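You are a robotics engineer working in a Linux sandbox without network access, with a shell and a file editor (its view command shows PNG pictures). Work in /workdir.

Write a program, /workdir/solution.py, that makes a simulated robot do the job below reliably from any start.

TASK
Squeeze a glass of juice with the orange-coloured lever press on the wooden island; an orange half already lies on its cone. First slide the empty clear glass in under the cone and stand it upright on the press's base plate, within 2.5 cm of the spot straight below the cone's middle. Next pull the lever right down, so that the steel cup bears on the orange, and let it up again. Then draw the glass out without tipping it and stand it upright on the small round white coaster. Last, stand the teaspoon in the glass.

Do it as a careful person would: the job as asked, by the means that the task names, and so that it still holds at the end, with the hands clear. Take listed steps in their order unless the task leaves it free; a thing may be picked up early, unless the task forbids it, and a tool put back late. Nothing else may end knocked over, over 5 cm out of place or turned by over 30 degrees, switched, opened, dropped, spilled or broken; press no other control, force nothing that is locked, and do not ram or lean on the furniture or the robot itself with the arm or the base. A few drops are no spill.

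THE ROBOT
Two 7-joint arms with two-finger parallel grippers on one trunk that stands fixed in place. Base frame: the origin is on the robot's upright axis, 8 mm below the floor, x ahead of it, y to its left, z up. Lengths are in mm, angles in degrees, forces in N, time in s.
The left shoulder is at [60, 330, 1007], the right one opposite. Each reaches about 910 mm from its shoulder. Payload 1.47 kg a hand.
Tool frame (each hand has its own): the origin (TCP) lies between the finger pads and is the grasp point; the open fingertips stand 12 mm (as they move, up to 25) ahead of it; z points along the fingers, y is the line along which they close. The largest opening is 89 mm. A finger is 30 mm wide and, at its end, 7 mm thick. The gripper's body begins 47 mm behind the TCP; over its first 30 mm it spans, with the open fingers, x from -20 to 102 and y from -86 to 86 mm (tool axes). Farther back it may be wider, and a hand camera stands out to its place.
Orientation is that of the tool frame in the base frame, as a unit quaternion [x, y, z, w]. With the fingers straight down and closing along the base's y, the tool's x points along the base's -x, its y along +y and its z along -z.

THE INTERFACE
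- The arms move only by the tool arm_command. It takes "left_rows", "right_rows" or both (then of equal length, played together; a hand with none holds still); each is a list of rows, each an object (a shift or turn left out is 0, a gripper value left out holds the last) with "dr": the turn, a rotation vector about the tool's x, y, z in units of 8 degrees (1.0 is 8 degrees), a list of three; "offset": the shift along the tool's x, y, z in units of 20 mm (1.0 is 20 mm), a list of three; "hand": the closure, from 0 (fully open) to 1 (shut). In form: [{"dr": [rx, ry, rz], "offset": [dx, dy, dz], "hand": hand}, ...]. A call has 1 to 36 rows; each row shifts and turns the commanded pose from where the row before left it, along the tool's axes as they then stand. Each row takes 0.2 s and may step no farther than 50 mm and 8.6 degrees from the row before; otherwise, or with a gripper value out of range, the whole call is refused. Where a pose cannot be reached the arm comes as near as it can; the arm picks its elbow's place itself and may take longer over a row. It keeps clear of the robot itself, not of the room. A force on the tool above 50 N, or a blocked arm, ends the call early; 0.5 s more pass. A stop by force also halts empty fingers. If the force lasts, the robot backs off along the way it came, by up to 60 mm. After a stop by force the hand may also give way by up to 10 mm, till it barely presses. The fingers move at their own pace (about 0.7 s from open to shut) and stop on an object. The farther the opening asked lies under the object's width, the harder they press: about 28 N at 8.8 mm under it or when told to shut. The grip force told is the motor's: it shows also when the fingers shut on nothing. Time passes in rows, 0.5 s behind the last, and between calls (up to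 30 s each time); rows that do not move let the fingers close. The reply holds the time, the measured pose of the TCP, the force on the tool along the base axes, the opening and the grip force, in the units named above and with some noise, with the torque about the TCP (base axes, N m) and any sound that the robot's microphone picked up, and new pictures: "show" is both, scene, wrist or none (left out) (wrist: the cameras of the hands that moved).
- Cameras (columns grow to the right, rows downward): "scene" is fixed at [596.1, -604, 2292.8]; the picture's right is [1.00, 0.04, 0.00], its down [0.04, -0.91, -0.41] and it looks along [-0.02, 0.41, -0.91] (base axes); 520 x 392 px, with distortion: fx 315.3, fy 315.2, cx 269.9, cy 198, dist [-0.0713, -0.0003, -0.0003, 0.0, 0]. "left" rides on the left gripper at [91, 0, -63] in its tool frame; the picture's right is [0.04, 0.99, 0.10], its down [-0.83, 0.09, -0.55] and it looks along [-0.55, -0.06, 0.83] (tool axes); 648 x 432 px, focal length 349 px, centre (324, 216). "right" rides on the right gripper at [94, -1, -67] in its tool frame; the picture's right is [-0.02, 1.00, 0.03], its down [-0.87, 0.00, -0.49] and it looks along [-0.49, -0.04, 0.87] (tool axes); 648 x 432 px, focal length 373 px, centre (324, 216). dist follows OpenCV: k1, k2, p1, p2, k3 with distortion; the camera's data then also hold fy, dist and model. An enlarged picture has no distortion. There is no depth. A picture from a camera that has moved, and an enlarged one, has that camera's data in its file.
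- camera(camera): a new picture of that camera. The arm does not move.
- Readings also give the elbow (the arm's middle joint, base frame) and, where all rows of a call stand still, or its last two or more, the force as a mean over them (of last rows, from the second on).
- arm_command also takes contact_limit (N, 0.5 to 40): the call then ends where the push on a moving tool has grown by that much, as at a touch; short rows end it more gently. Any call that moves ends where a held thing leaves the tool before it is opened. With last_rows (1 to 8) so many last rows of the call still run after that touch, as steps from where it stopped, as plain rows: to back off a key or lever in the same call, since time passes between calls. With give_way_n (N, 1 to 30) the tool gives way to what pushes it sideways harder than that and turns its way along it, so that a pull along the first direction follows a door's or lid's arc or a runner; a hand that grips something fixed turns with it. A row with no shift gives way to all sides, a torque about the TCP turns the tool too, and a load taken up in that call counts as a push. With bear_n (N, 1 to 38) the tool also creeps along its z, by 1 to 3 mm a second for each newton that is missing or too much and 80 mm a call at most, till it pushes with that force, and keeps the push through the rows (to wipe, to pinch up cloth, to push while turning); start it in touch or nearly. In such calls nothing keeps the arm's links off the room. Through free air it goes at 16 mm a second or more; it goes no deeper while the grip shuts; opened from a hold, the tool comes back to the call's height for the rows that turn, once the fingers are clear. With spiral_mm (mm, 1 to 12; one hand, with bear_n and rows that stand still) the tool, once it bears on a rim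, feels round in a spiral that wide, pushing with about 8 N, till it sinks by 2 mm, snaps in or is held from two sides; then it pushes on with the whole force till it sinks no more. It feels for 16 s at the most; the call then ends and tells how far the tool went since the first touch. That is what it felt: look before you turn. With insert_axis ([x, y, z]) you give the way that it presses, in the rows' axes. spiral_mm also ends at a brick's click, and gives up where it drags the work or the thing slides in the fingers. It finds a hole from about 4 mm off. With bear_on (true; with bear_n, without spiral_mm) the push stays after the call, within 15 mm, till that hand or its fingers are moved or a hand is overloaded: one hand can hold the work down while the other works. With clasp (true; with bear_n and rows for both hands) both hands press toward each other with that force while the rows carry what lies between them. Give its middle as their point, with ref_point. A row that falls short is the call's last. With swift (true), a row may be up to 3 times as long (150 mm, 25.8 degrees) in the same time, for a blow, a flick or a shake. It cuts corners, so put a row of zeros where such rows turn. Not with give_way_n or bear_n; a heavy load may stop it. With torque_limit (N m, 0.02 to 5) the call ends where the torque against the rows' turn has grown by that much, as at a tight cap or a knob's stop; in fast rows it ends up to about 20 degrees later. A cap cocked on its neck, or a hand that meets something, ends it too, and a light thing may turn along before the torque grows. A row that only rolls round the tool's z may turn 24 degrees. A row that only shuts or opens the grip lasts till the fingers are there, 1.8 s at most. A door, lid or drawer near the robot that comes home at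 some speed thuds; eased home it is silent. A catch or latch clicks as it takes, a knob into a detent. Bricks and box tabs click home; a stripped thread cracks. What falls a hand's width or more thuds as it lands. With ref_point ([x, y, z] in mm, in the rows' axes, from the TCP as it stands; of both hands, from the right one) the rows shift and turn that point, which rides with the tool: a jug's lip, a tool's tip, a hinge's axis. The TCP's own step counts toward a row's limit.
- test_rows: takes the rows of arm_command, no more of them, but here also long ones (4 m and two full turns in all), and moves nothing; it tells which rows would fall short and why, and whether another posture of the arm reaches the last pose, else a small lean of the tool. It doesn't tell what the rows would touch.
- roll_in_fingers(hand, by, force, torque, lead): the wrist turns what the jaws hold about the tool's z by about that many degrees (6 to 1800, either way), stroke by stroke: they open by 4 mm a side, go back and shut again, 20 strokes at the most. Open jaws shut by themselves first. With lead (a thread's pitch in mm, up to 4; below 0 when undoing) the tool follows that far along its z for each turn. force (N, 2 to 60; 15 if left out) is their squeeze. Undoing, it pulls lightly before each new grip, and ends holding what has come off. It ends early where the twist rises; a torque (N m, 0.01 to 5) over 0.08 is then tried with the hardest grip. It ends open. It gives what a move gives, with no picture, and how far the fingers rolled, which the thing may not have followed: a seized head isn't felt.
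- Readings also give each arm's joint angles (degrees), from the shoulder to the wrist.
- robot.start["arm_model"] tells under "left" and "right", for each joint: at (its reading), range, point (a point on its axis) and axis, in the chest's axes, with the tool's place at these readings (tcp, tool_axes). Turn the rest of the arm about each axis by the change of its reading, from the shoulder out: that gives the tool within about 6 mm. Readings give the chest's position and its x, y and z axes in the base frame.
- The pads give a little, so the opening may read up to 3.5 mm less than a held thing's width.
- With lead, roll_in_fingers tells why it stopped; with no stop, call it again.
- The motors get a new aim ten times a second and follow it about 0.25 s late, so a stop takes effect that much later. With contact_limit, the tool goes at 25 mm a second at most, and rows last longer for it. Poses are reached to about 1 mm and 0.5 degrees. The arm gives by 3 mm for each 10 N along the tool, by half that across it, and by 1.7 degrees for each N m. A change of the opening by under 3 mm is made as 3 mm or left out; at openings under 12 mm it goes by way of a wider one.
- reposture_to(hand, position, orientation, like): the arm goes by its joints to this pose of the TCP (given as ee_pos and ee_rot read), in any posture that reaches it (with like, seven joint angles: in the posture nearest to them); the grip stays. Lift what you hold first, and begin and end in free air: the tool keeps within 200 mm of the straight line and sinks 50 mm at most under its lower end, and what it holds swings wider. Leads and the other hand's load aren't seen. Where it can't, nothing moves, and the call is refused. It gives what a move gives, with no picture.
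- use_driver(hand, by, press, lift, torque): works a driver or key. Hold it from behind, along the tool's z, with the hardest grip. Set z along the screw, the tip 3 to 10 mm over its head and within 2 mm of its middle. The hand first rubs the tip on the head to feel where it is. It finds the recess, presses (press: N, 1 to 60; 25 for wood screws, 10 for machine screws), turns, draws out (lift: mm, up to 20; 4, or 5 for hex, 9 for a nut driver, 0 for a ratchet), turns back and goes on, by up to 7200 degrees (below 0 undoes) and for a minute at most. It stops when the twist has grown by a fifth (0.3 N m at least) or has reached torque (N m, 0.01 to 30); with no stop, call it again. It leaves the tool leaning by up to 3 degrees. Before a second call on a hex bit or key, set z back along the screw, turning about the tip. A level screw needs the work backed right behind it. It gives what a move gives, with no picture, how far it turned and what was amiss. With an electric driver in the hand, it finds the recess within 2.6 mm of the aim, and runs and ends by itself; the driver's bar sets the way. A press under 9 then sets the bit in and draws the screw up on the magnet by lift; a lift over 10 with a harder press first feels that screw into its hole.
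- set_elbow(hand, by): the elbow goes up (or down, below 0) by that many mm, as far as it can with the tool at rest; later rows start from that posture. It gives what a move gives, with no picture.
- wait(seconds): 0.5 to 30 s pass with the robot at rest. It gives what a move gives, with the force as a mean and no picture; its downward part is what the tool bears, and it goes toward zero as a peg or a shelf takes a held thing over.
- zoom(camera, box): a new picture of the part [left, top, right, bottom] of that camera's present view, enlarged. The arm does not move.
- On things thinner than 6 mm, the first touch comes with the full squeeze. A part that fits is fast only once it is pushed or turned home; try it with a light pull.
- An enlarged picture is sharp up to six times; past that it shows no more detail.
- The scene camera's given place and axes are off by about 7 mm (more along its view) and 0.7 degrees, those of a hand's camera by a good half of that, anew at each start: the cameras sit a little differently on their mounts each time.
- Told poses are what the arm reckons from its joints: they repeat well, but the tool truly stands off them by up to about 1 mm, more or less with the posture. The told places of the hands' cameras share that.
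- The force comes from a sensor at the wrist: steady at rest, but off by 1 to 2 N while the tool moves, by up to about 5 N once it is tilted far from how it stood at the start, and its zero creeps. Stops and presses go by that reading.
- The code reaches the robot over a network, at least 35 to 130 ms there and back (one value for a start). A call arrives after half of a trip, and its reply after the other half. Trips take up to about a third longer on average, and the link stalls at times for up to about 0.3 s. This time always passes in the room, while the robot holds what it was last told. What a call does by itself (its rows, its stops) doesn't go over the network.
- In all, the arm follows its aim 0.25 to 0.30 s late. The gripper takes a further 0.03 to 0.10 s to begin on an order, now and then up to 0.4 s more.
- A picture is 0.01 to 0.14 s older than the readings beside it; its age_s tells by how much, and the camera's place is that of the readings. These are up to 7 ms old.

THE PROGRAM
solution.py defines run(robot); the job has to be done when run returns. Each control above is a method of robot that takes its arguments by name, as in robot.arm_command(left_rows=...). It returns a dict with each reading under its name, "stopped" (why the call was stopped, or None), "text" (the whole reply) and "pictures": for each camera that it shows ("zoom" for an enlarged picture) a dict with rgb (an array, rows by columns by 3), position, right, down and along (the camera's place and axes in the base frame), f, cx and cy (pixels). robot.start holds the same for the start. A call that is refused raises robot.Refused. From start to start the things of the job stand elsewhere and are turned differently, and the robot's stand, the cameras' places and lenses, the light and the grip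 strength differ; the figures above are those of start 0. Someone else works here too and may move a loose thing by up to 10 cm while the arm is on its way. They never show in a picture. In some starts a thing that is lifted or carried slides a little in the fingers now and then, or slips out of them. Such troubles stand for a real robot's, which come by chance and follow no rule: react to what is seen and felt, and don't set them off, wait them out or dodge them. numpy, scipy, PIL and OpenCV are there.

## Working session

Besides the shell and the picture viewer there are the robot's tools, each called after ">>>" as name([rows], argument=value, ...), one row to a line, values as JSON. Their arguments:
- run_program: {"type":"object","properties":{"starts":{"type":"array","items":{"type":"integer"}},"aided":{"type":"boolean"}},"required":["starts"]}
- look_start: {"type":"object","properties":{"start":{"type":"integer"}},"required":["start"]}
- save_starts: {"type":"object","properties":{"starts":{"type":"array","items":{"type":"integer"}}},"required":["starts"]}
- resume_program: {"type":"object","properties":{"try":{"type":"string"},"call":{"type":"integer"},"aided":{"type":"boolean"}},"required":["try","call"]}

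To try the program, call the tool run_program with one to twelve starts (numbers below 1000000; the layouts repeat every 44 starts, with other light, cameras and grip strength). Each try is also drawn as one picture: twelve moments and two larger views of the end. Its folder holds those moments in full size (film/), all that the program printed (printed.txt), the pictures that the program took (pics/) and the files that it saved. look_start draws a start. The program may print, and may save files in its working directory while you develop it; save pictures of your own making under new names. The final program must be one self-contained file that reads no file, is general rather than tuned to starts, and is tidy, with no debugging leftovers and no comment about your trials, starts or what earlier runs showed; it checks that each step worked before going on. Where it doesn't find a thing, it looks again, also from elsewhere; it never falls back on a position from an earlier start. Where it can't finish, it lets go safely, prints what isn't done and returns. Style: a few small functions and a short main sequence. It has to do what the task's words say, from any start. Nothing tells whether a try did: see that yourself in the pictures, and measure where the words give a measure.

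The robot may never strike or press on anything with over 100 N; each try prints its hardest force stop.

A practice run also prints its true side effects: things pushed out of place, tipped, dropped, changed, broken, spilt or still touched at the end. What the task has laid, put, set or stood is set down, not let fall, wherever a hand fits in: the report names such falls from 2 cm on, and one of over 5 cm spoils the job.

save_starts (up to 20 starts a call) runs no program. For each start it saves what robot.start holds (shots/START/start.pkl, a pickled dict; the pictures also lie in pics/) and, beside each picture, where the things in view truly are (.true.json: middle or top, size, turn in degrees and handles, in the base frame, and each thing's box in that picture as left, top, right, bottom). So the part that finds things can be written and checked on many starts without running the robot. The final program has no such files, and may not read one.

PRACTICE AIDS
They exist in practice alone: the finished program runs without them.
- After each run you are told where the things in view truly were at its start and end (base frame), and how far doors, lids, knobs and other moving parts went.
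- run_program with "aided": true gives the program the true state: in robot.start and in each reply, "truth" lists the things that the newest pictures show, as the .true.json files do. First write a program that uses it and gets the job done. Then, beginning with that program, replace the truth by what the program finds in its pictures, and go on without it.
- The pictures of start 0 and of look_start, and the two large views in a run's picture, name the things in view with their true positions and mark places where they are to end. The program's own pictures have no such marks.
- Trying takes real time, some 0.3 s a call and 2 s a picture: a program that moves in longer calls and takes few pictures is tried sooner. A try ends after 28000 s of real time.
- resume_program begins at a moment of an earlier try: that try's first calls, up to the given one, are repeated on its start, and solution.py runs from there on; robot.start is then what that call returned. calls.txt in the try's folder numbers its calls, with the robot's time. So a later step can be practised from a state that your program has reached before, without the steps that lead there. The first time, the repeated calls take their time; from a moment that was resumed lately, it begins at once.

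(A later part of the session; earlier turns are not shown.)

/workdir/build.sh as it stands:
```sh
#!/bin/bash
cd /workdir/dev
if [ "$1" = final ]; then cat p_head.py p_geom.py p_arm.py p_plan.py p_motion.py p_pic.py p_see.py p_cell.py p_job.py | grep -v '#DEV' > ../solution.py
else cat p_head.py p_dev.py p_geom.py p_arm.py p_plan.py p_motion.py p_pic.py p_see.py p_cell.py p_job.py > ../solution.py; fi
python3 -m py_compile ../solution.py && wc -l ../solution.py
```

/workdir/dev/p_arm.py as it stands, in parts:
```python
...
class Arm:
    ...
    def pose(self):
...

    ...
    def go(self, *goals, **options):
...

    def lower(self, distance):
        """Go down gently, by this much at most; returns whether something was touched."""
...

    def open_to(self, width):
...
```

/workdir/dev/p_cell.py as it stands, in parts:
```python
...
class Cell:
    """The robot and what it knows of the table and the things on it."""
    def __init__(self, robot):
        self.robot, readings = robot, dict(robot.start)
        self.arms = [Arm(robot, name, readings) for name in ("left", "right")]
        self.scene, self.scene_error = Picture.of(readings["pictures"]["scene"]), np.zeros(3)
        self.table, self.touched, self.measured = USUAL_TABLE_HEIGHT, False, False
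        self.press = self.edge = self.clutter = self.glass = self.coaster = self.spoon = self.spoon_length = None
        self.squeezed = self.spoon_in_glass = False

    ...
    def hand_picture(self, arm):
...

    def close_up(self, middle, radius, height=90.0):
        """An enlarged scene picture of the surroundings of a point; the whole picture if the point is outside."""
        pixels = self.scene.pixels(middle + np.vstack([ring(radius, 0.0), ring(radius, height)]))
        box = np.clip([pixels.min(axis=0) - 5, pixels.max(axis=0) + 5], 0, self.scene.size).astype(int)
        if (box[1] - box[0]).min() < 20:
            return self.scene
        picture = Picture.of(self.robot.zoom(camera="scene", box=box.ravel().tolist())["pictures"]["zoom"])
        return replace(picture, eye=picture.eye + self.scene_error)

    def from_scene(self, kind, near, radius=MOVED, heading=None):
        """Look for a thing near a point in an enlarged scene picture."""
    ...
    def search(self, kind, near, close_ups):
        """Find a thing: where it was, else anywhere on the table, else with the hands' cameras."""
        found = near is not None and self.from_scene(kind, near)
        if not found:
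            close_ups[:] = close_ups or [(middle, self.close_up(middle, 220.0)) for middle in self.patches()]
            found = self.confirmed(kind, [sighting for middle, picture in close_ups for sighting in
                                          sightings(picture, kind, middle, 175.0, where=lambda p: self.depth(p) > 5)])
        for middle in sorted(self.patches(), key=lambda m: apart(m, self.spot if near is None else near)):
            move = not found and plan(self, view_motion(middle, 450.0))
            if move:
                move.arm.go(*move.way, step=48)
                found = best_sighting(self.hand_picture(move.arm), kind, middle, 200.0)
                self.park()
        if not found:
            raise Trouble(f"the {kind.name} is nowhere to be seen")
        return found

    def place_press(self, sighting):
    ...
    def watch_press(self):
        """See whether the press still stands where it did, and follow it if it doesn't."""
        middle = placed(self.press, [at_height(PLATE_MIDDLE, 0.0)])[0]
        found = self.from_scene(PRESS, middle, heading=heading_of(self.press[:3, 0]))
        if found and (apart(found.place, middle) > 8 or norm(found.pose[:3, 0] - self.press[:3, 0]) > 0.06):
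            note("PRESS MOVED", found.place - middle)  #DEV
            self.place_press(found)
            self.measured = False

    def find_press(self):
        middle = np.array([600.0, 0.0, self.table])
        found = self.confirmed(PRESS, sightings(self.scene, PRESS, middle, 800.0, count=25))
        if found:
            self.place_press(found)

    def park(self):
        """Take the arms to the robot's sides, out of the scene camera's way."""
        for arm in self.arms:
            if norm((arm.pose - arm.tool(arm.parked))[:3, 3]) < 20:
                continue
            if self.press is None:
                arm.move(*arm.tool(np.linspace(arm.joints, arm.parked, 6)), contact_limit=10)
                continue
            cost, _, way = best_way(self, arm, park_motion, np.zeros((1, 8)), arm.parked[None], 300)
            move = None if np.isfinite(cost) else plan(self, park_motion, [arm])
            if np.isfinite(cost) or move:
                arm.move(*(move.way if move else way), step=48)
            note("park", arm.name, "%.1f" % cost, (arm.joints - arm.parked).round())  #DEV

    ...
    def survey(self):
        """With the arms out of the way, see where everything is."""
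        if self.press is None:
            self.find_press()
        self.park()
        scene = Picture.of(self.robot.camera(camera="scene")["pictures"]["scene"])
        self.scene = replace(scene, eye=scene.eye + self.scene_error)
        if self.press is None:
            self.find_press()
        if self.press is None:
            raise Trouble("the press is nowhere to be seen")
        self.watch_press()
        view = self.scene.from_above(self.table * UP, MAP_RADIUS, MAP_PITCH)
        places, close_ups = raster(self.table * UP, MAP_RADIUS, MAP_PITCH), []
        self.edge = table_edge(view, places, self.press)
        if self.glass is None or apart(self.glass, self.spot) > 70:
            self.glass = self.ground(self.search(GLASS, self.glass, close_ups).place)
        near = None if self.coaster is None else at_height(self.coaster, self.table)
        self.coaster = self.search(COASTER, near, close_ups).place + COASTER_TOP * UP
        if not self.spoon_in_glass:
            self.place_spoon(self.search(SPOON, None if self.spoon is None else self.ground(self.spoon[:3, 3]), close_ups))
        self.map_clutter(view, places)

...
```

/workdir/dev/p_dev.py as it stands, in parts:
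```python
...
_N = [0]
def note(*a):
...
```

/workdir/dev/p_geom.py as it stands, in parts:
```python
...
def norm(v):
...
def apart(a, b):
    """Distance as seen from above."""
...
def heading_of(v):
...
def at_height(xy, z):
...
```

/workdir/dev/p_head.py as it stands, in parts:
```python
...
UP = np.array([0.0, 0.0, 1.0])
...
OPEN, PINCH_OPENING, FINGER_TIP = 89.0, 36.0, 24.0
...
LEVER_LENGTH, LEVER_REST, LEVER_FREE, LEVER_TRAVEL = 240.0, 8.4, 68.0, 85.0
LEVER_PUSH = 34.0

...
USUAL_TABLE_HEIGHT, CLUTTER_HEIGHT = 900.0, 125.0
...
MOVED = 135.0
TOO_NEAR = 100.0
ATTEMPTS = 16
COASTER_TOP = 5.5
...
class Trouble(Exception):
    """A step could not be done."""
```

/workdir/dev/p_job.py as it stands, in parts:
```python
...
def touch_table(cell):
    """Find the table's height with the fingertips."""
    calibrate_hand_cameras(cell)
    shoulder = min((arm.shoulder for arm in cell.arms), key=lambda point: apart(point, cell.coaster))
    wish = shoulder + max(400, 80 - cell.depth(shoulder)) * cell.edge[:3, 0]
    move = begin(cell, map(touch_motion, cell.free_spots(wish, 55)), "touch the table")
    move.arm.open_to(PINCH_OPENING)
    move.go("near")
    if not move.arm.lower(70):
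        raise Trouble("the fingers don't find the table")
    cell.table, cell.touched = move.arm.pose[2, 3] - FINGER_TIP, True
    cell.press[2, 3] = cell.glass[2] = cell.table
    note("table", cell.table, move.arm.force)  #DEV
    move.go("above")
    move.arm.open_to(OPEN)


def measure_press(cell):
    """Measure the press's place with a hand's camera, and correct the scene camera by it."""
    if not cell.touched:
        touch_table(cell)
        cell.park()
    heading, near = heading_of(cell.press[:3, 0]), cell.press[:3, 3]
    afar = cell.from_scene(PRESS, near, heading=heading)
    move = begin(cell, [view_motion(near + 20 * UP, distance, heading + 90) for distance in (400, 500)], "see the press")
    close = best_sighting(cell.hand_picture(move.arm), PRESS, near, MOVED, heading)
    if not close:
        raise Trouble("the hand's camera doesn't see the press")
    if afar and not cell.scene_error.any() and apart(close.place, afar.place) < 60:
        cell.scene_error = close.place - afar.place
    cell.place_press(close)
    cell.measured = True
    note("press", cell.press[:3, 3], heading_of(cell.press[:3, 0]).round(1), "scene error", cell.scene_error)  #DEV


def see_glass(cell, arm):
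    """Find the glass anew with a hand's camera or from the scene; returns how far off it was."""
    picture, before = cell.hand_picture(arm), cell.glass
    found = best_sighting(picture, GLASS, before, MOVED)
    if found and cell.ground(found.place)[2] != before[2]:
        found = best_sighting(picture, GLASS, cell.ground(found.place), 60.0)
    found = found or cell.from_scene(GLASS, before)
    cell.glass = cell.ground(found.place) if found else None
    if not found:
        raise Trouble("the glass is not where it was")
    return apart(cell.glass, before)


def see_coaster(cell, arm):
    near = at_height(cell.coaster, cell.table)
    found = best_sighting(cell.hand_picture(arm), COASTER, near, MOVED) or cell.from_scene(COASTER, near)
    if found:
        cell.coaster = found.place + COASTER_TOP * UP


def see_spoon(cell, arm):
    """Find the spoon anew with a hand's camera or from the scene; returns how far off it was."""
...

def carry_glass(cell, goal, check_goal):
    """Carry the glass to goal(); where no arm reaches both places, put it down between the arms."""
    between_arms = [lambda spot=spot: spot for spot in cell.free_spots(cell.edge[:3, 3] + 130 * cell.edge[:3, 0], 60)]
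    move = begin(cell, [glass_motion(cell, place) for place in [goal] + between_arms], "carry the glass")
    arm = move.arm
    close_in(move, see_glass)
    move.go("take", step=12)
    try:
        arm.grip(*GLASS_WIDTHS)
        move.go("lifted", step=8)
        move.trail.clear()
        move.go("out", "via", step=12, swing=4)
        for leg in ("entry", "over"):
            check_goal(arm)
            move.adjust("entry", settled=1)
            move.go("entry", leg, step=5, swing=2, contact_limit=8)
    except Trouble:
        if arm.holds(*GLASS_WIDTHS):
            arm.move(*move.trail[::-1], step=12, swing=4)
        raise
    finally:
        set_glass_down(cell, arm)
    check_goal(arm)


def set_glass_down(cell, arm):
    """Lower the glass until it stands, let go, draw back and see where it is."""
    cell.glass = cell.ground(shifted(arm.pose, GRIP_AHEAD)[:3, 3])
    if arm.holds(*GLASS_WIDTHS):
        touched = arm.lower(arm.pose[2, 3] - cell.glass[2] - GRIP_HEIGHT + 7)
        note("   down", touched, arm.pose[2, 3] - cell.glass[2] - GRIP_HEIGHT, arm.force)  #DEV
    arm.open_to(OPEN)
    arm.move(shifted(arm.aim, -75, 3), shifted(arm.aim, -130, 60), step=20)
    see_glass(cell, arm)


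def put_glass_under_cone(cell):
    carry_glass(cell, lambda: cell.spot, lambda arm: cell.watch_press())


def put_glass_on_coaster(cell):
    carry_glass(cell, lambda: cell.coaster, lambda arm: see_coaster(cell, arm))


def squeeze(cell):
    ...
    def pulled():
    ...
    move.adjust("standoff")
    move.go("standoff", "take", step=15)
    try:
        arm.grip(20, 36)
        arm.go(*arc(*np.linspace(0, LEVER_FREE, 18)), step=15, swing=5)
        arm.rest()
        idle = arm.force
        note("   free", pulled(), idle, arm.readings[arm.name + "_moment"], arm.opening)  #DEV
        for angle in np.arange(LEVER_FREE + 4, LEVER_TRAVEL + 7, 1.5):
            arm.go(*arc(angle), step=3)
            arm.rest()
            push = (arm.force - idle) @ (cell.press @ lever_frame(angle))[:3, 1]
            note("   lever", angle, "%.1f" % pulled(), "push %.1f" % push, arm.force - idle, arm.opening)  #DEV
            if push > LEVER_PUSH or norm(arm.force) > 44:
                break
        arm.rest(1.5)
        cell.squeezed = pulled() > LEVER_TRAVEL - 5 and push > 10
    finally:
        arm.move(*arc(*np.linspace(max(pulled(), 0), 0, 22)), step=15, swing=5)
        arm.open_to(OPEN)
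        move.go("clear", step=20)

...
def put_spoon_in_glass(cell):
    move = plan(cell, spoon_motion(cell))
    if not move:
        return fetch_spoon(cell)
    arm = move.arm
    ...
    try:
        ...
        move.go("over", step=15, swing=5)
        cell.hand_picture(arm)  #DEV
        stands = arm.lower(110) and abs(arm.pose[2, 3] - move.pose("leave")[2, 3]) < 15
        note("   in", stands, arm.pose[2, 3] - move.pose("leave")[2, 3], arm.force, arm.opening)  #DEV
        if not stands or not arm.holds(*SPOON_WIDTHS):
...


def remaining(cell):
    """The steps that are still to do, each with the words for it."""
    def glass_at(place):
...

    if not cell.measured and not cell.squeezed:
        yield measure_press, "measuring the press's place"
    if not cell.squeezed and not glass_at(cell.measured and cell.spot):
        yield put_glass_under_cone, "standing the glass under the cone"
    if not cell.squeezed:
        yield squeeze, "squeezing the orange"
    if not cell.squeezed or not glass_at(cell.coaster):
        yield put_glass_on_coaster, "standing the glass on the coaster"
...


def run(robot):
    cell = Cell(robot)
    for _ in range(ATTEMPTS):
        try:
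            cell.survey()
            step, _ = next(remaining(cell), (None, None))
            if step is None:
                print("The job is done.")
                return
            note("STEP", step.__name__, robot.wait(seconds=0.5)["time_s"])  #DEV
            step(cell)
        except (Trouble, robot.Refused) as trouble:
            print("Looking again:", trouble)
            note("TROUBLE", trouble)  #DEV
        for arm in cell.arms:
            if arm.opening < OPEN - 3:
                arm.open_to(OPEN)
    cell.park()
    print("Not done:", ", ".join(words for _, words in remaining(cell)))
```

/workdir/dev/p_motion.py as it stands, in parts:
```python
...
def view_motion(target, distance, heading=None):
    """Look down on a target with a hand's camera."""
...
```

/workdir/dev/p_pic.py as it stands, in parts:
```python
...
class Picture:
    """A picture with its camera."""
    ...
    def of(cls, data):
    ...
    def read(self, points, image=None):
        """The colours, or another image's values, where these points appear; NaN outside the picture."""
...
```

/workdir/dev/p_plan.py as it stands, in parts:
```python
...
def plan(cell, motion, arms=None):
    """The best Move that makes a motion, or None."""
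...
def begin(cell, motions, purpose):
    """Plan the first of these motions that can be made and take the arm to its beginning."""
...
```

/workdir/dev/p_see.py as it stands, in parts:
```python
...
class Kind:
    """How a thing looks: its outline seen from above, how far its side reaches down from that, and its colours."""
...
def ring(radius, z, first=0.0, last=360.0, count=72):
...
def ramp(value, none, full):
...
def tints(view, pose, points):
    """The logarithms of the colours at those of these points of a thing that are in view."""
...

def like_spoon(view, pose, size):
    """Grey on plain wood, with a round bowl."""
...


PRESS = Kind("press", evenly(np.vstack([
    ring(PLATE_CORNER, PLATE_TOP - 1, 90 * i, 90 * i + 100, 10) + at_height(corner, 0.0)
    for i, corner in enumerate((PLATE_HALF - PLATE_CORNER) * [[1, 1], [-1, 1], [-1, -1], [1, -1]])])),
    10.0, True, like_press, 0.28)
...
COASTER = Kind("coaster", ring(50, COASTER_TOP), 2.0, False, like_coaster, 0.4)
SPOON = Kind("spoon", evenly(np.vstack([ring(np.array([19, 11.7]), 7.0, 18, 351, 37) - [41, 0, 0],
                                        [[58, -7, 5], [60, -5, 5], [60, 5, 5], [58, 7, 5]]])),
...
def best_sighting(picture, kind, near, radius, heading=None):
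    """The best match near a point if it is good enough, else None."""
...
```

View /tmp/a.png

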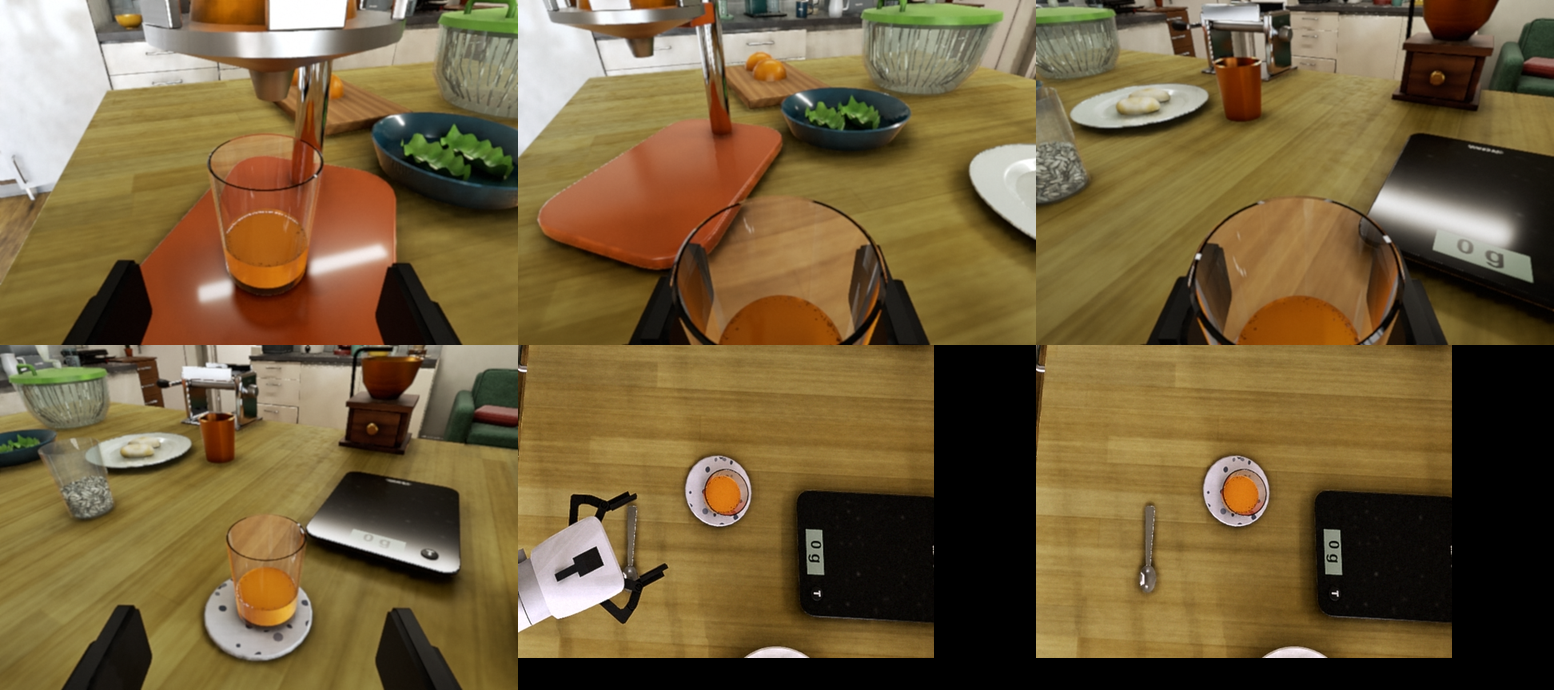

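```bash
cd /workdir && python3 - <<'E'
def sub(f,a,b,n=1):
    s=open('dev/'+f).read()
    assert s.count(a)>=1,(f,a)
    open('dev/'+f,'w').write(s.replace(a,b) if n==0 else s.replace(a,b,n))
sub('p_see.py','''def like_spoon(''','''def like_laden_coaster(view, pose, size):
    """White round much of its edge, on something darker."""
    edge = tints(view, pose, size * np.vstack([ring(r, COASTER_TOP) for r in (38, 41, 44)]))
    outside, white = tints(view, pose, ring(64, 0.0)), np.median(edge[edge[:, 2] >= np.median(edge[:, 2])], axis=0)
    return ramp(white[2] - np.median(outside[:, 2]), 0.05, 0.2) * ramp(np.ptp(white), 0.5, 0.3)


def like_spoon(''')
sub('p_see.py','''SPOON = Kind("spoon"''','''LADEN_COASTER = replace(COASTER, likeness=like_laden_coaster, least_score=0.3)
SPOON = Kind("spoon"''')
sub('p_cell.py','''        self.scene, self.scene_error = Picture.of(readings["pictures"]["scene"]), np.zeros(3)
        self.table, self.touched, self.measured = USUAL_TABLE_HEIGHT, False, False
''','''        self.scene, self.scene_errors = Picture.of(readings["pictures"]["scene"]), []
        self.table, self.measured = USUAL_TABLE_HEIGHT, set()
''')
sub('p_cell.py','''    def close_up(''','''    def scene_error(self, point):
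        """The shift of the scene camera that puts it right at the measured place nearest to this point."""
        return min(self.scene_errors, key=lambda known: apart(known[0], point), default=(point, np.zeros(3)))[1]

    def close_up(''')
sub('p_cell.py','return replace(picture, eye=picture.eye + self.scene_error)','return replace(picture, eye=picture.eye + self.scene_error(middle))')
sub('p_cell.py','self.measured = False','self.measured.discard("press")')
sub('p_cell.py','''        self.scene = replace(scene, eye=scene.eye + self.scene_error)
''','''        self.scene = replace(scene, eye=scene.eye + self.scene_error(0 * UP if self.press is None else self.spot))
''')
sub('p_cell.py','''        self.coaster = self.search(COASTER, near, close_ups).place + COASTER_TOP * UP
''','''        laden = near is not None and apart(near, self.glass) < 100 and self.from_scene(LADEN_COASTER, near)
        self.coaster = (laden or self.search(COASTER, near, close_ups)).place + COASTER_TOP * UP
''')
s=open('dev/p_job.py').read()
a=s.index('def measure_press'); b=s.index('def see_glass')
s=s[:a]+'''def measure(cell, kind, near, heading=None):
    """Measure a thing's place with a hand's camera, and correct the scene camera round there by it."""
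    afar = cell.from_scene(kind, near, heading=heading)
    toward = None if heading is None else heading + 90
    views = [view_motion(near + 20 * UP, kind.extent + distance, toward) for distance in (250, 350, 500)]
    move = begin(cell, views, "see the " + kind.name)
    close = best_sighting(cell.hand_picture(move.arm), kind, near, MOVED, heading)
    if not close:
        raise Trouble(f"the hand's camera doesn't see the {kind.name}")
    cell.park()
    again = afar and cell.from_scene(kind, near, heading=heading)
    if again and apart(again.place, afar.place) < 5:
        cell.scene_errors.append((close.place, cell.scene_error(near) + close.place - afar.place))
        cell.measured.add(kind.name)
        note("measured", kind.name, close.place, "scene error", cell.scene_errors[-1][1])  #DEV
    return close


def measure_press(cell):
    cell.place_press(measure(cell, PRESS, cell.press[:3, 3], heading_of(cell.press[:3, 0])))
    note("press", cell.press[:3, 3], heading_of(cell.press[:3, 0]).round(1))  #DEV


def measure_coaster(cell):
    cell.coaster = measure(cell, COASTER, at_height(cell.coaster, cell.table)).place + COASTER_TOP * UP


'''+s[b:]
open('dev/p_job.py','w').write(s)
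sub('p_job.py','''    cell.table, cell.touched = move.arm.pose[2, 3] - FINGER_TIP, True
    cell.press[2, 3] = cell.glass[2] = cell.table
''','''    cell.press[2, 3] = cell.glass[2] = cell.table = move.arm.pose[2, 3] - FINGER_TIP
    cell.measured.add("table")
''')
sub('p_job.py','''def see_coaster(cell, arm):
    near = at_height(cell.coaster, cell.table)
    found = best_sighting(cell.hand_picture(arm), COASTER, near, MOVED) or cell.from_scene(COASTER, near)
    if found:
        cell.coaster = found.place + COASTER_TOP * UP


''','')
sub('p_cell.py','''    def find_press(''','''    def watch_coaster(self):
        found = self.from_scene(COASTER, at_height(self.coaster, self.table))
        if found:
            self.coaster = found.place + COASTER_TOP * UP

    def find_press(''')
sub('p_job.py','lambda arm: cell.watch_press())','cell.watch_press)')
sub('p_job.py','lambda arm: see_coaster(cell, arm))','cell.watch_coaster)')
sub('p_job.py','''            check_goal(arm)
''','''            watch_goal()
''')
sub('p_job.py','''        set_glass_down(cell, arm)
    check_goal(arm)
''','''        set_glass_down(cell, arm)
''')
sub('p_job.py','goal, check_goal','goal, watch_goal')
sub('p_job.py','''LEVER_TRAVEL + 7, 1.5)''','''LEVER_TRAVEL + 12, 1.5)''')
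sub('p_job.py','''if push > LEVER_PUSH or norm(arm.force) > 44:''','''if push > LEVER_PUSH or norm(arm.force) > 44 or pulled() > LEVER_TRAVEL + 1:''')
sub('p_head.py','LEVER_PUSH = 34.0','LEVER_PUSH = 38.0')
sub('p_job.py','''    if not cell.measured and not cell.squeezed:
        yield measure_press, "measuring the press's place"
    if not cell.squeezed and not glass_at(cell.measured and cell.spot):
        yield put_glass_under_cone, "standing the glass under the cone"
    if not cell.squeezed:
        yield squeeze, "squeezing the orange"
''','''    if "table" not in cell.measured:
        yield touch_table, "feeling the table's height"
    if not cell.squeezed:
        if "press" not in cell.measured:
            yield measure_press, "measuring the press's place"
        if cell.press is None or not glass_at(cell.spot):
            yield put_glass_under_cone, "standing the glass under the cone"
        yield squeeze, "squeezing the orange"
    if "coaster" not in cell.measured:
        yield measure_coaster, "measuring the coaster's place"
''')
s=open('dev/p_job.py').read()
a=s.index('def run(robot)')
s=s[:a]+'''def run(robot):
    cell, troubles = Cell(robot), []
    for _ in range(ATTEMPTS):
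        try:
            cell.survey()
            step, _ = next(remaining(cell), (None, None))
            if step is None:
                print("The job is done.")
                return
            note("STEP", step.__name__, robot.wait(seconds=0.5)["time_s"])  #DEV
            step(cell)
        except (Trouble, robot.Refused) as trouble:
            print("Trouble:", trouble)
            note("TROUBLE", trouble)  #DEV
            troubles.append(str(trouble))
            if len(troubles) > 3 or "nowhere" in troubles[-1]: break  #DEV
            if troubles.count(troubles[-1]) > 3:
                break
    cell.park()
    print("Not done:", ", ".join(words for _, words in remaining(cell)))
'''
open('dev/p_job.py','w').write(s)
sub('p_cell.py','''        for arm in self.arms:
            if norm((arm.pose''','''        for arm in self.arms:
            if arm.opening < OPEN - 3:
                arm.open_to(OPEN)
            if norm((arm.pose''')
sub('p_job.py','''    move.go("above")
    move.arm.open_to(OPEN)
''','''    move.go("above")
''')
sub('p_head.py','ATTEMPTS = 16','ATTEMPTS = 24')
sub('p_cell.py','''            move = not found and plan(''','''            if _N[0] > 0: break  #DEV
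            move = not found and plan(''')
sub('p_job.py','''        move.go("out", "via", step=12, swing=4)
''','''        cell.hand_picture(arm)  #DEV
        move.go("out", "via", step=12, swing=4)
''')
sub('p_job.py','''        touched = arm.lower(''','''        cell.hand_picture(arm)  #DEV
        touched = arm.lower(''')
E
./build.sh; rm -rf runs/012_start*/pics/[3-9][0-9][0-9]_* runs/012_start*/pics/1[0-9][0-9][0-9]_*
```

```text
1374 ../solution.py
```

>>> run_program(starts=[0,2,5])

```text
start 0: the program ran to its end; ended at 374 s after 240 calls; force stops 0; side effects: none; picture: runs/013_start0/film.png
truly, at the start (base frame, mm): juice glass middle [665.0, -199.0, 950.0], turned 23.0 degrees; citrus press cup stand top [618.0, 92.0, 926.0], turned 143.0 degrees; citrus press lever middle [696.0, 143.0, 1421.0], turned to -0.0 degrees (shut 0.0, open 85.0); coaster middle [728.0, -521.0, 910.0], turned -15.0 degrees; teaspoon middle [597.0, -607.0, 911.0], turned -90.0 degrees; juice glass top [665.0, -199.0, 916.0], turned 23.0 degrees; citrus press cup middle [622.0, 97.0, 1200.0], slid to 0.0 (shut 0.0, open 78.0); orange half middle [618.0, 92.0, 1098.0], turned 73.0 degrees; citrus press middle [630.0, 109.0, 1095.0], turned -37.0 degrees
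truly, at the end (base frame, mm): juice glass middle [724.0, -522.0, 956.0], turned -25.0 degrees; citrus press cup stand top [618.0, 92.0, 926.0], turned 143.0 degrees; citrus press lever middle [696.0, 143.0, 1421.0], turned to -0.0 degrees (shut 0.0, open 85.0); coaster middle [728.0, -521.0, 910.0], turned -15.0 degrees; teaspoon middle [574.0, -606.0, 911.0], turned -93.0 degrees; juice glass top [724.0, -522.0, 922.0], turned -25.0 degrees
truly, parts that move: citrus press lever turns from 0 (shut) to 85 (open) degrees: -0 at the start, -0 to 85 on the way, -0 at the end; citrus press cup slides from 0 (shut) to 78 (open) mm: 0 at the start, 0 to 77 on the way, 0 at the end; spice drawer slides from 0 (shut) to 360 (open) mm: 26.7 at the start, 26.7 to 26.7 on the way, 26.7 at the end; baking drawer slides from 0 (shut) to 360 (open) mm: 0 at the start, 0 to 0 on the way, 0 at the end; kitchen scale tare button slides from 0 (shut) to 2 (open) mm: -0 at the start, -0 to -0 on the way, -0 at the end; cutlery drawer slides from 0 (shut) to 360 (open) mm: 0 at the start, 0 to 0 on the way, 0 at the end; utensil drawer slides from 0 (shut) to 360 (open) mm: 64.9 at the start, 64.9 to 64.9 on the way, 64.9 at the end
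Trouble: the right hand got no proper grip
Trouble: the right hand got no proper grip
Trouble: the right hand got no proper grip
Trouble: the right hand got no proper grip
Not done: standing the spoon in the glass

start 2: the program ran to its end; ended at 418 s after 284 calls; force stops 0; side effects: none; picture: runs/013_start2/film.png
truly, at the start (base frame, mm): juice glass middle [468.0, 127.0, 938.0], turned 125.0 degrees; citrus press cup stand top [675.0, 293.0, 912.0], turned 151.0 degrees; citrus press lever middle [745.0, 354.0, 1407.0], turned to -0.0 degrees (shut 0.0, open 85.0); coaster middle [778.0, -167.0, 896.0], turned 84.0 degrees; teaspoon middle [670.0, -58.0, 897.0], turned -61.0 degrees; juice glass top [468.0, 127.0, 903.0], turned 125.0 degrees; citrus press cup middle [678.0, 299.0, 1186.0], slid to 0.0 (shut 0.0, open 78.0); orange half middle [675.0, 293.0, 1084.0], turned 81.0 degrees; citrus press middle [685.0, 311.0, 1081.0], turned -29.0 degrees
truly, at the end (base frame, mm): juice glass middle [779.0, -166.0, 944.0], turned 82.0 degrees; citrus press lever middle [745.0, 354.0, 1407.0], turned to -0.0 degrees (shut 0.0, open 85.0); coaster middle [778.0, -167.0, 896.0], turned 84.0 degrees; teaspoon middle [511.0, -114.0, 897.0], turned -47.0 degrees; juice glass top [779.0, -166.0, 908.0], turned 82.0 degrees
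truly, parts that move: citrus press lever turns from 0 (shut) to 85 (open) degrees: -0 at the start, -0 to 85 on the way, -0 at the end; citrus press cup slides from 0 (shut) to 78 (open) mm: 0 at the start, 0 to 77 on the way, 0 at the end; utensil drawer slides from 0 (shut) to 360 (open) mm: 0 at the start, 0 to 0 on the way, 0 at the end; spice drawer slides from 0 (shut) to 360 (open) mm: 0 at the start, 0 to 0 on the way, 0 at the end; cutlery drawer slides from 0 (shut) to 360 (open) mm: 64.6 at the start, 64.6 to 64.6 on the way, 64.6 at the end; kitchen scale tare button slides from 0 (shut) to 2 (open) mm: -0 at the start, -0 to -0 on the way, -0 at the end; baking drawer slides from 0 (shut) to 360 (open) mm: 57.9 at the start, 57.9 to 57.9 on the way, 57.9 at the end
Trouble: the right hand got no proper grip
Trouble: the right hand got no proper grip
Trouble: the right hand got no proper grip
Trouble: the right hand got no proper grip
Not done: standing the spoon in the glass

start 5: the program ran to its end; ended at 480 s after 301 calls; force stops 2, the hardest at 54 N; side effects: none; picture: runs/013_start5/film.png
truly, at the start (base frame, mm): juice glass middle [373.0, -460.0, 942.0], turned -131.0 degrees; citrus press cup stand top [650.0, -248.0, 918.0], turned 108.0 degrees; citrus press lever middle [743.0, -252.0, 1414.0], turned to -0.0 degrees (shut 0.0, open 85.0); coaster middle [306.0, -579.0, 903.0], turned -129.0 degrees; teaspoon middle [383.0, -719.0, 903.0], turned -4.0 degrees; juice glass top [373.0, -460.0, 909.0], turned -131.0 degrees; citrus press cup middle [656.0, -246.0, 1193.0], slid to 0.0 (shut 0.0, open 78.0); orange half middle [650.0, -248.0, 1090.0], turned 38.0 degrees; rice beaker middle [544.0,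 -559.0, 951.0], turned 67.0 degrees; citrus press middle [669.0, -242.0, 1088.0], turned -72.0 degrees
truly, at the end (base frame, mm): juice glass middle [309.0, -577.0, 948.0], turned -151.0 degrees; citrus press cup stand top [650.0, -248.0, 918.0], turned 108.0 degrees; citrus press lever middle [743.0, -252.0, 1414.0], turned to -0.0 degrees (shut 0.0, open 85.0); coaster middle [306.0, -579.0, 903.0], turned -129.0 degrees; teaspoon middle [381.0, -724.0, 903.0], turned -14.0 degrees; juice glass top [309.0, -577.0, 915.0], turned -151.0 degrees
truly, parts that move: citrus press lever turns from 0 (shut) to 85 (open) degrees: -0 at the start, -0 to 85 on the way, -0 at the end; citrus press cup slides from 0 (shut) to 78 (open) mm: 0 at the start, 0 to 77 on the way, 0 at the end; kitchen scale tare button slides from 0 (shut) to 2 (open) mm: -0 at the start, -0 to -0 on the way, -0 at the end; spice drawer slides from 0 (shut) to 360 (open) mm: 0 at the start, 0 to 0 on the way, 0 at the end; utensil drawer slides from 0 (shut) to 360 (open) mm: 66.3 at the start, 66.3 to 66.3 on the way, 66.3 at the end; cutlery drawer slides from 0 (shut) to 360 (open) mm: 0 at the start, 0 to 0 on the way, 0 at the end
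Trouble: the right arm stopped: stopped in row 2 (right hand): the force on the tool passed its limit at 54 N (the readings are from after the stop); the commanded pose is now the measured one
Trouble: the right arm stopped: stopped in row 2 (right hand): the force on the tool passed its limit at 54 N (the readings are from after the stop); the commanded pose is now the measured one
Trouble: the right hand got no proper grip
Trouble: the right hand got no proper grip
Not done: standing the spoon in the glass
```

```bash
cd /workdir; for s in 0 2 5; do awk '/STEP put_spoon/{p=1} p{print}' runs/013_start$s/log.txt | grep -v -E "see (press|coaster|glass) scene" | cut -c1-150 | head -36; echo; done
```

```text
STEP put_spoon_in_glass 266.1
plan spoon_motion right 1.8 400 [-0.19, 0.72, 0.33, 0.16, -0.78, 0.57]
      see spoon hand [ 597.6 -608.2  907.8] off [2.7 0.9] h 90.2 size 1.000 score 0.81/0.64
   near [ 596.8 -560.9  966.9] w 88.8 F [-0.1 -0.5  0. ]
      see spoon hand [ 597.4 -608.5  907.8] off [-0.2 -0.3] h 90.0 size 1.004 score 0.58/0.59
      > 279.8 ['stopped in row 6 (right hand): the force on the tool changed by as much as was asked; ']
   touch 0.3 [-0.3 -0.2  0.6]
   grip 0.0 21.9 [ 0.2 -0.4  2.5]
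TROUBLE the right hand got no proper grip
park right 0.5 [-1.  0.  1.  0.  0. -0. -0.]
      see spoon scene [ 578.8 -609.3  907.8] off [-18.6  -0.7] h 89.5 size 1.004 score 0.60/0.53
STEP put_spoon_in_glass 294.2
plan spoon_motion right 1.6 400 [0.39, 0.68, 0.18, 0.17, -0.73, 0.79]
      see spoon hand [ 581.1 -607.5  907.8] off [2.3 1.8] h 89.9 size 1.000 score 0.79/0.60
   near [ 581.  -560.7  966.4] w 88.4 F [-0.2 -0.4 -0.3]
      see spoon hand [ 581.1 -607.4  907.8] off [0.  0.1] h 89.9 size 1.000 score 0.70/0.61
      > 306.0 ['stopped in row 6 (right hand): the force on the tool changed by as much as was asked; ']
   touch 0.2 [-0.3  0.   0.7]
   grip 0.0 21.9 [-0.1 -0.7  1.9]
TROUBLE the right hand got no proper grip
park right 0.5 [-11.   3.   3.   1.   4.  -2.  -6.]
      see spoon scene [ 561.6 -608.7  907.8] off [-19.5  -1.3] h 89.7 size 1.004 score 0.60/0.56
STEP put_spoon_in_glass 320.7
plan spoon_motion right 1.6 400 [0.0, 0.15, 0.44, 0.17, 0.15, 0.2]
      see spoon hand [ 564.2 -607.7  907.8] off [2.6 1. ] h 90.3 size 1.003 score 0.81/0.61
   near [ 564.5 -560.8  967.5] w 88.4 F [-0.1 -0.3  0. ]
      see spoon hand [ 564.2 -608.1  907.8] off [-0.  -0.3] h 89.9 size 1.002 score 0.65/0.61
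      > 334.3 ['stopped in row 7 (right hand): the force on the tool changed by as much as was asked; ']
   touch 0.1 [ 0.3 -0.1  0.5]
   grip 0.0 21.9 [-0.8 -0.3  2.5]
TROUBLE the right hand got no proper grip
park right 0.4 [-6.  2.  2.  1.  2. -1. -3.]
      see spoon scene [ 588.3 -609.8  907.8] off [24.1 -1.8] h 86.9 size 1.010 score 0.61/0.53
STEP put_spoon_in_glass 349.0
plan spoon_motion right 1.6 400 [-0.04, 0.12, -0.23, 0.2, -0.12, 0.12]
      see spoon hand [ 591.  -608.9  907.8] off [2.7 0.9] h 87.3 size 1.002 score 0.84/0.64

STEP put_spoon_in_glass 251.9
NOPLAN spoon_motion
plan fetch_motion left 1.7 400 [0.42, -0.56, -0.02, 0.07, 0.82, 0.51]
      see spoon hand [668.4 -59.4 894.3] off [-0.3 -1.2] h 119.3 size 1.030 score 0.80/0.67
   near [655.8 -45.9 944.7] w 88.8 F [-0.2 -0.6  0.5]
      see spoon hand [668.8 -59.8 894.3] off [ 0.4 -0.4] h 119.0 size 1.021 score 0.46/0.49
      > 266.4 ['stopped in row 7 (left hand): the force on the tool changed by as much as was asked; ']
   touch -0.1 [-0.7 -0.6  1.4]
   grip 14.1 27.6 [-0.4 -0.7  0.3]
   raised [660.  -45.1 938.3] w 14.1 F [-0.5 -0.4  0.1]
   over [ 488.9 -117.9  936.7] w 14.1 F [-0.2 -0.4  0.3]
      > 276.7 ['stopped in row 7 (left hand): the force on the tool changed by as much as was asked; ']
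park left 0.8 [-6. -3.  0. -1.  2.  2. -4.]
      see spoon scene [ 731.3 -135.6  894.3] off [ 62.5 -75.9] h -170.2 size 0.971 score 0.09/0.20
      see spoon scene [ 499.1 -131.9  894.3] off [ 0.3 -0.2] h 122.9 size 1.049 score 0.99/0.71
      see spoon scene [686.7 738.  894.3] off [-1.8 27. ] h -78.8 size 0.870 score 0.08/0.32
      see spoon scene [680.6 301.7 894.3] off [-19.  22.] h -55.7 size 0.858 score 0.07/0.18
STEP put_spoon_in_glass 305.3
plan spoon_motion right 1.7 400 [0.44, 0.16, 0.15, 0.31, 0.14, 0.51]
      see spoon hand [ 499.  -132.9  894.3] off [-0.1 -1. ] h 123.1 size 1.053 score 0.58/0.53
   near [469.9 -90.6 953.9] w 88.8 F [ 0.6  0.8 -0.3]
      see spoon hand [ 499.1 -132.9  894.3] off [ 0.1 -0. ] h 123.2 size 1.056 score 0.61/0.55
      > 320.0 ['stopped in row 7 (right hand): the force on the tool changed by as much as was asked; ']
   touch -0.1 [0.  0.1 0.4]
   grip 0.0 22.0 [ 0.  -0.6  2.9]
TROUBLE the right hand got no proper grip
park right 0.5 [ 0.  0. -1.  0.  0. -1. -0.]
      see spoon scene [ 490.2 -136.7  894.3] off [-8.9 -3.8] h 128.8 size 1.046 score 0.80/0.65
STEP put_spoon_in_glass 336.7
plan spoon_motion right 1.8 400 [0.35, 0.93, -0.37, 0.32, 0.12, 0.78]
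      see spoon hand [ 490.  -137.7  894.3] off [-0.1 -1. ] h 128.7 size 1.055 score 0.59/0.55
   near [459.4 -99.8 953.1] w 88.5 F [ 0.2  0.2 -0.1]
      see spoon hand [ 490.7 -137.7  894.3] off [ 0.7 -0. ] h 128.9 size 1.063 score 0.56/0.54
      > 350.2 ['stopped in row 7 (right hand): the force on the tool changed by as much as was asked; ']
   touch -0.4 [-0.1  0.2  0.3]
   grip 0.0 22.5 [0.7 0.6 2. ]

STEP put_spoon_in_glass 429.7
plan spoon_motion right 2.2 400 [-0.01, -0.87, 0.73, -0.68, 0.43, -0.49]
      > 434.9 ['stops so far: 2, the hardest at 54 N']
      see spoon hand [ 384.5 -718.   901.1] off [ 3.3 -0.9] h 175.7 size 0.978 score 0.41/0.53
      > 437.1 ['stops so far: 2, the hardest at 54 N']
   near [ 338.5 -714.2  959.9] w 88.9 F [-0.3  0.2 -0.9]
      see spoon hand [ 384.3 -718.2  901.1] off [-0.1 -0.1] h 175.7 size 0.970 score 0.37/0.53
      > 439.2 ['stops so far: 2, the hardest at 54 N']
      > 440.2 ['stops so far: 2, the hardest at 54 N']
      > 442.1 ['stops so far: 2, the hardest at 54 N', 'stopped in row 7 (right hand): the force on the tool changed by as much as was asked; ']
   touch 0.3 [-0.9 -0.2 -0.5]
      > 442.9 ['stops so far: 2, the hardest at 54 N']
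      > 444.4 ['stops so far: 2, the hardest at 54 N']
   grip 0.0 22.1 [-0.7  0.5  1.8]
      > 445.6 ['stops so far: 2, the hardest at 54 N']
      > 447.3 ['stops so far: 2, the hardest at 54 N']
TROUBLE the right hand got no proper grip
      > 448.7 ['stops so far: 2, the hardest at 54 N']
      > 453.2 ['stops so far: 2, the hardest at 54 N']
park right 0.6 [19. -8. -3. -2. -8.  7. 12.]
PRESS MOVED [-9.2  1.7  0. ]
      see spoon scene [ 380.  -732.3  901.1] off [ -4.3 -14.1] h 175.7 size 0.993 score 0.91/0.67
STEP put_spoon_in_glass 456.6
plan spoon_motion right 2.1 400 [0.38, -0.42, 0.24, -0.69, 0.32, 0.05]
      > 461.3 ['stops so far: 2, the hardest at 54 N']
      see spoon hand [ 383.7 -732.9  901.1] off [ 3.7 -0.6] h 175.8 size 0.980 score 0.40/0.53
      > 463.6 ['stops so far: 2, the hardest at 54 N']
   near [ 337.7 -730.   959.6] w 88.5 F [-0.5  0.2 -0.5]
      see spoon hand [ 383.2 -733.1  901.1] off [-0.5 -0.2] h 175.8 size 0.970 score 0.39/0.55
      > 465.8 ['stops so far: 2, the hardest at 54 N']
      > 466.8 ['stops so far: 2, the hardest at 54 N']
      > 468.8 ['stops so far: 2, the hardest at 54 N', 'stopped in row 7 (right hand): the force on the tool changed by as much as was asked; ']
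   touch 0.1 [-0.4  0.3 -0.7]
      > 469.6 ['stops so far: 2, the hardest at 54 N']
      > 471.0 ['stops so far: 2, the hardest at 54 N']
   grip 0.0 22.2 [-0.6  0.7  1.9]
```

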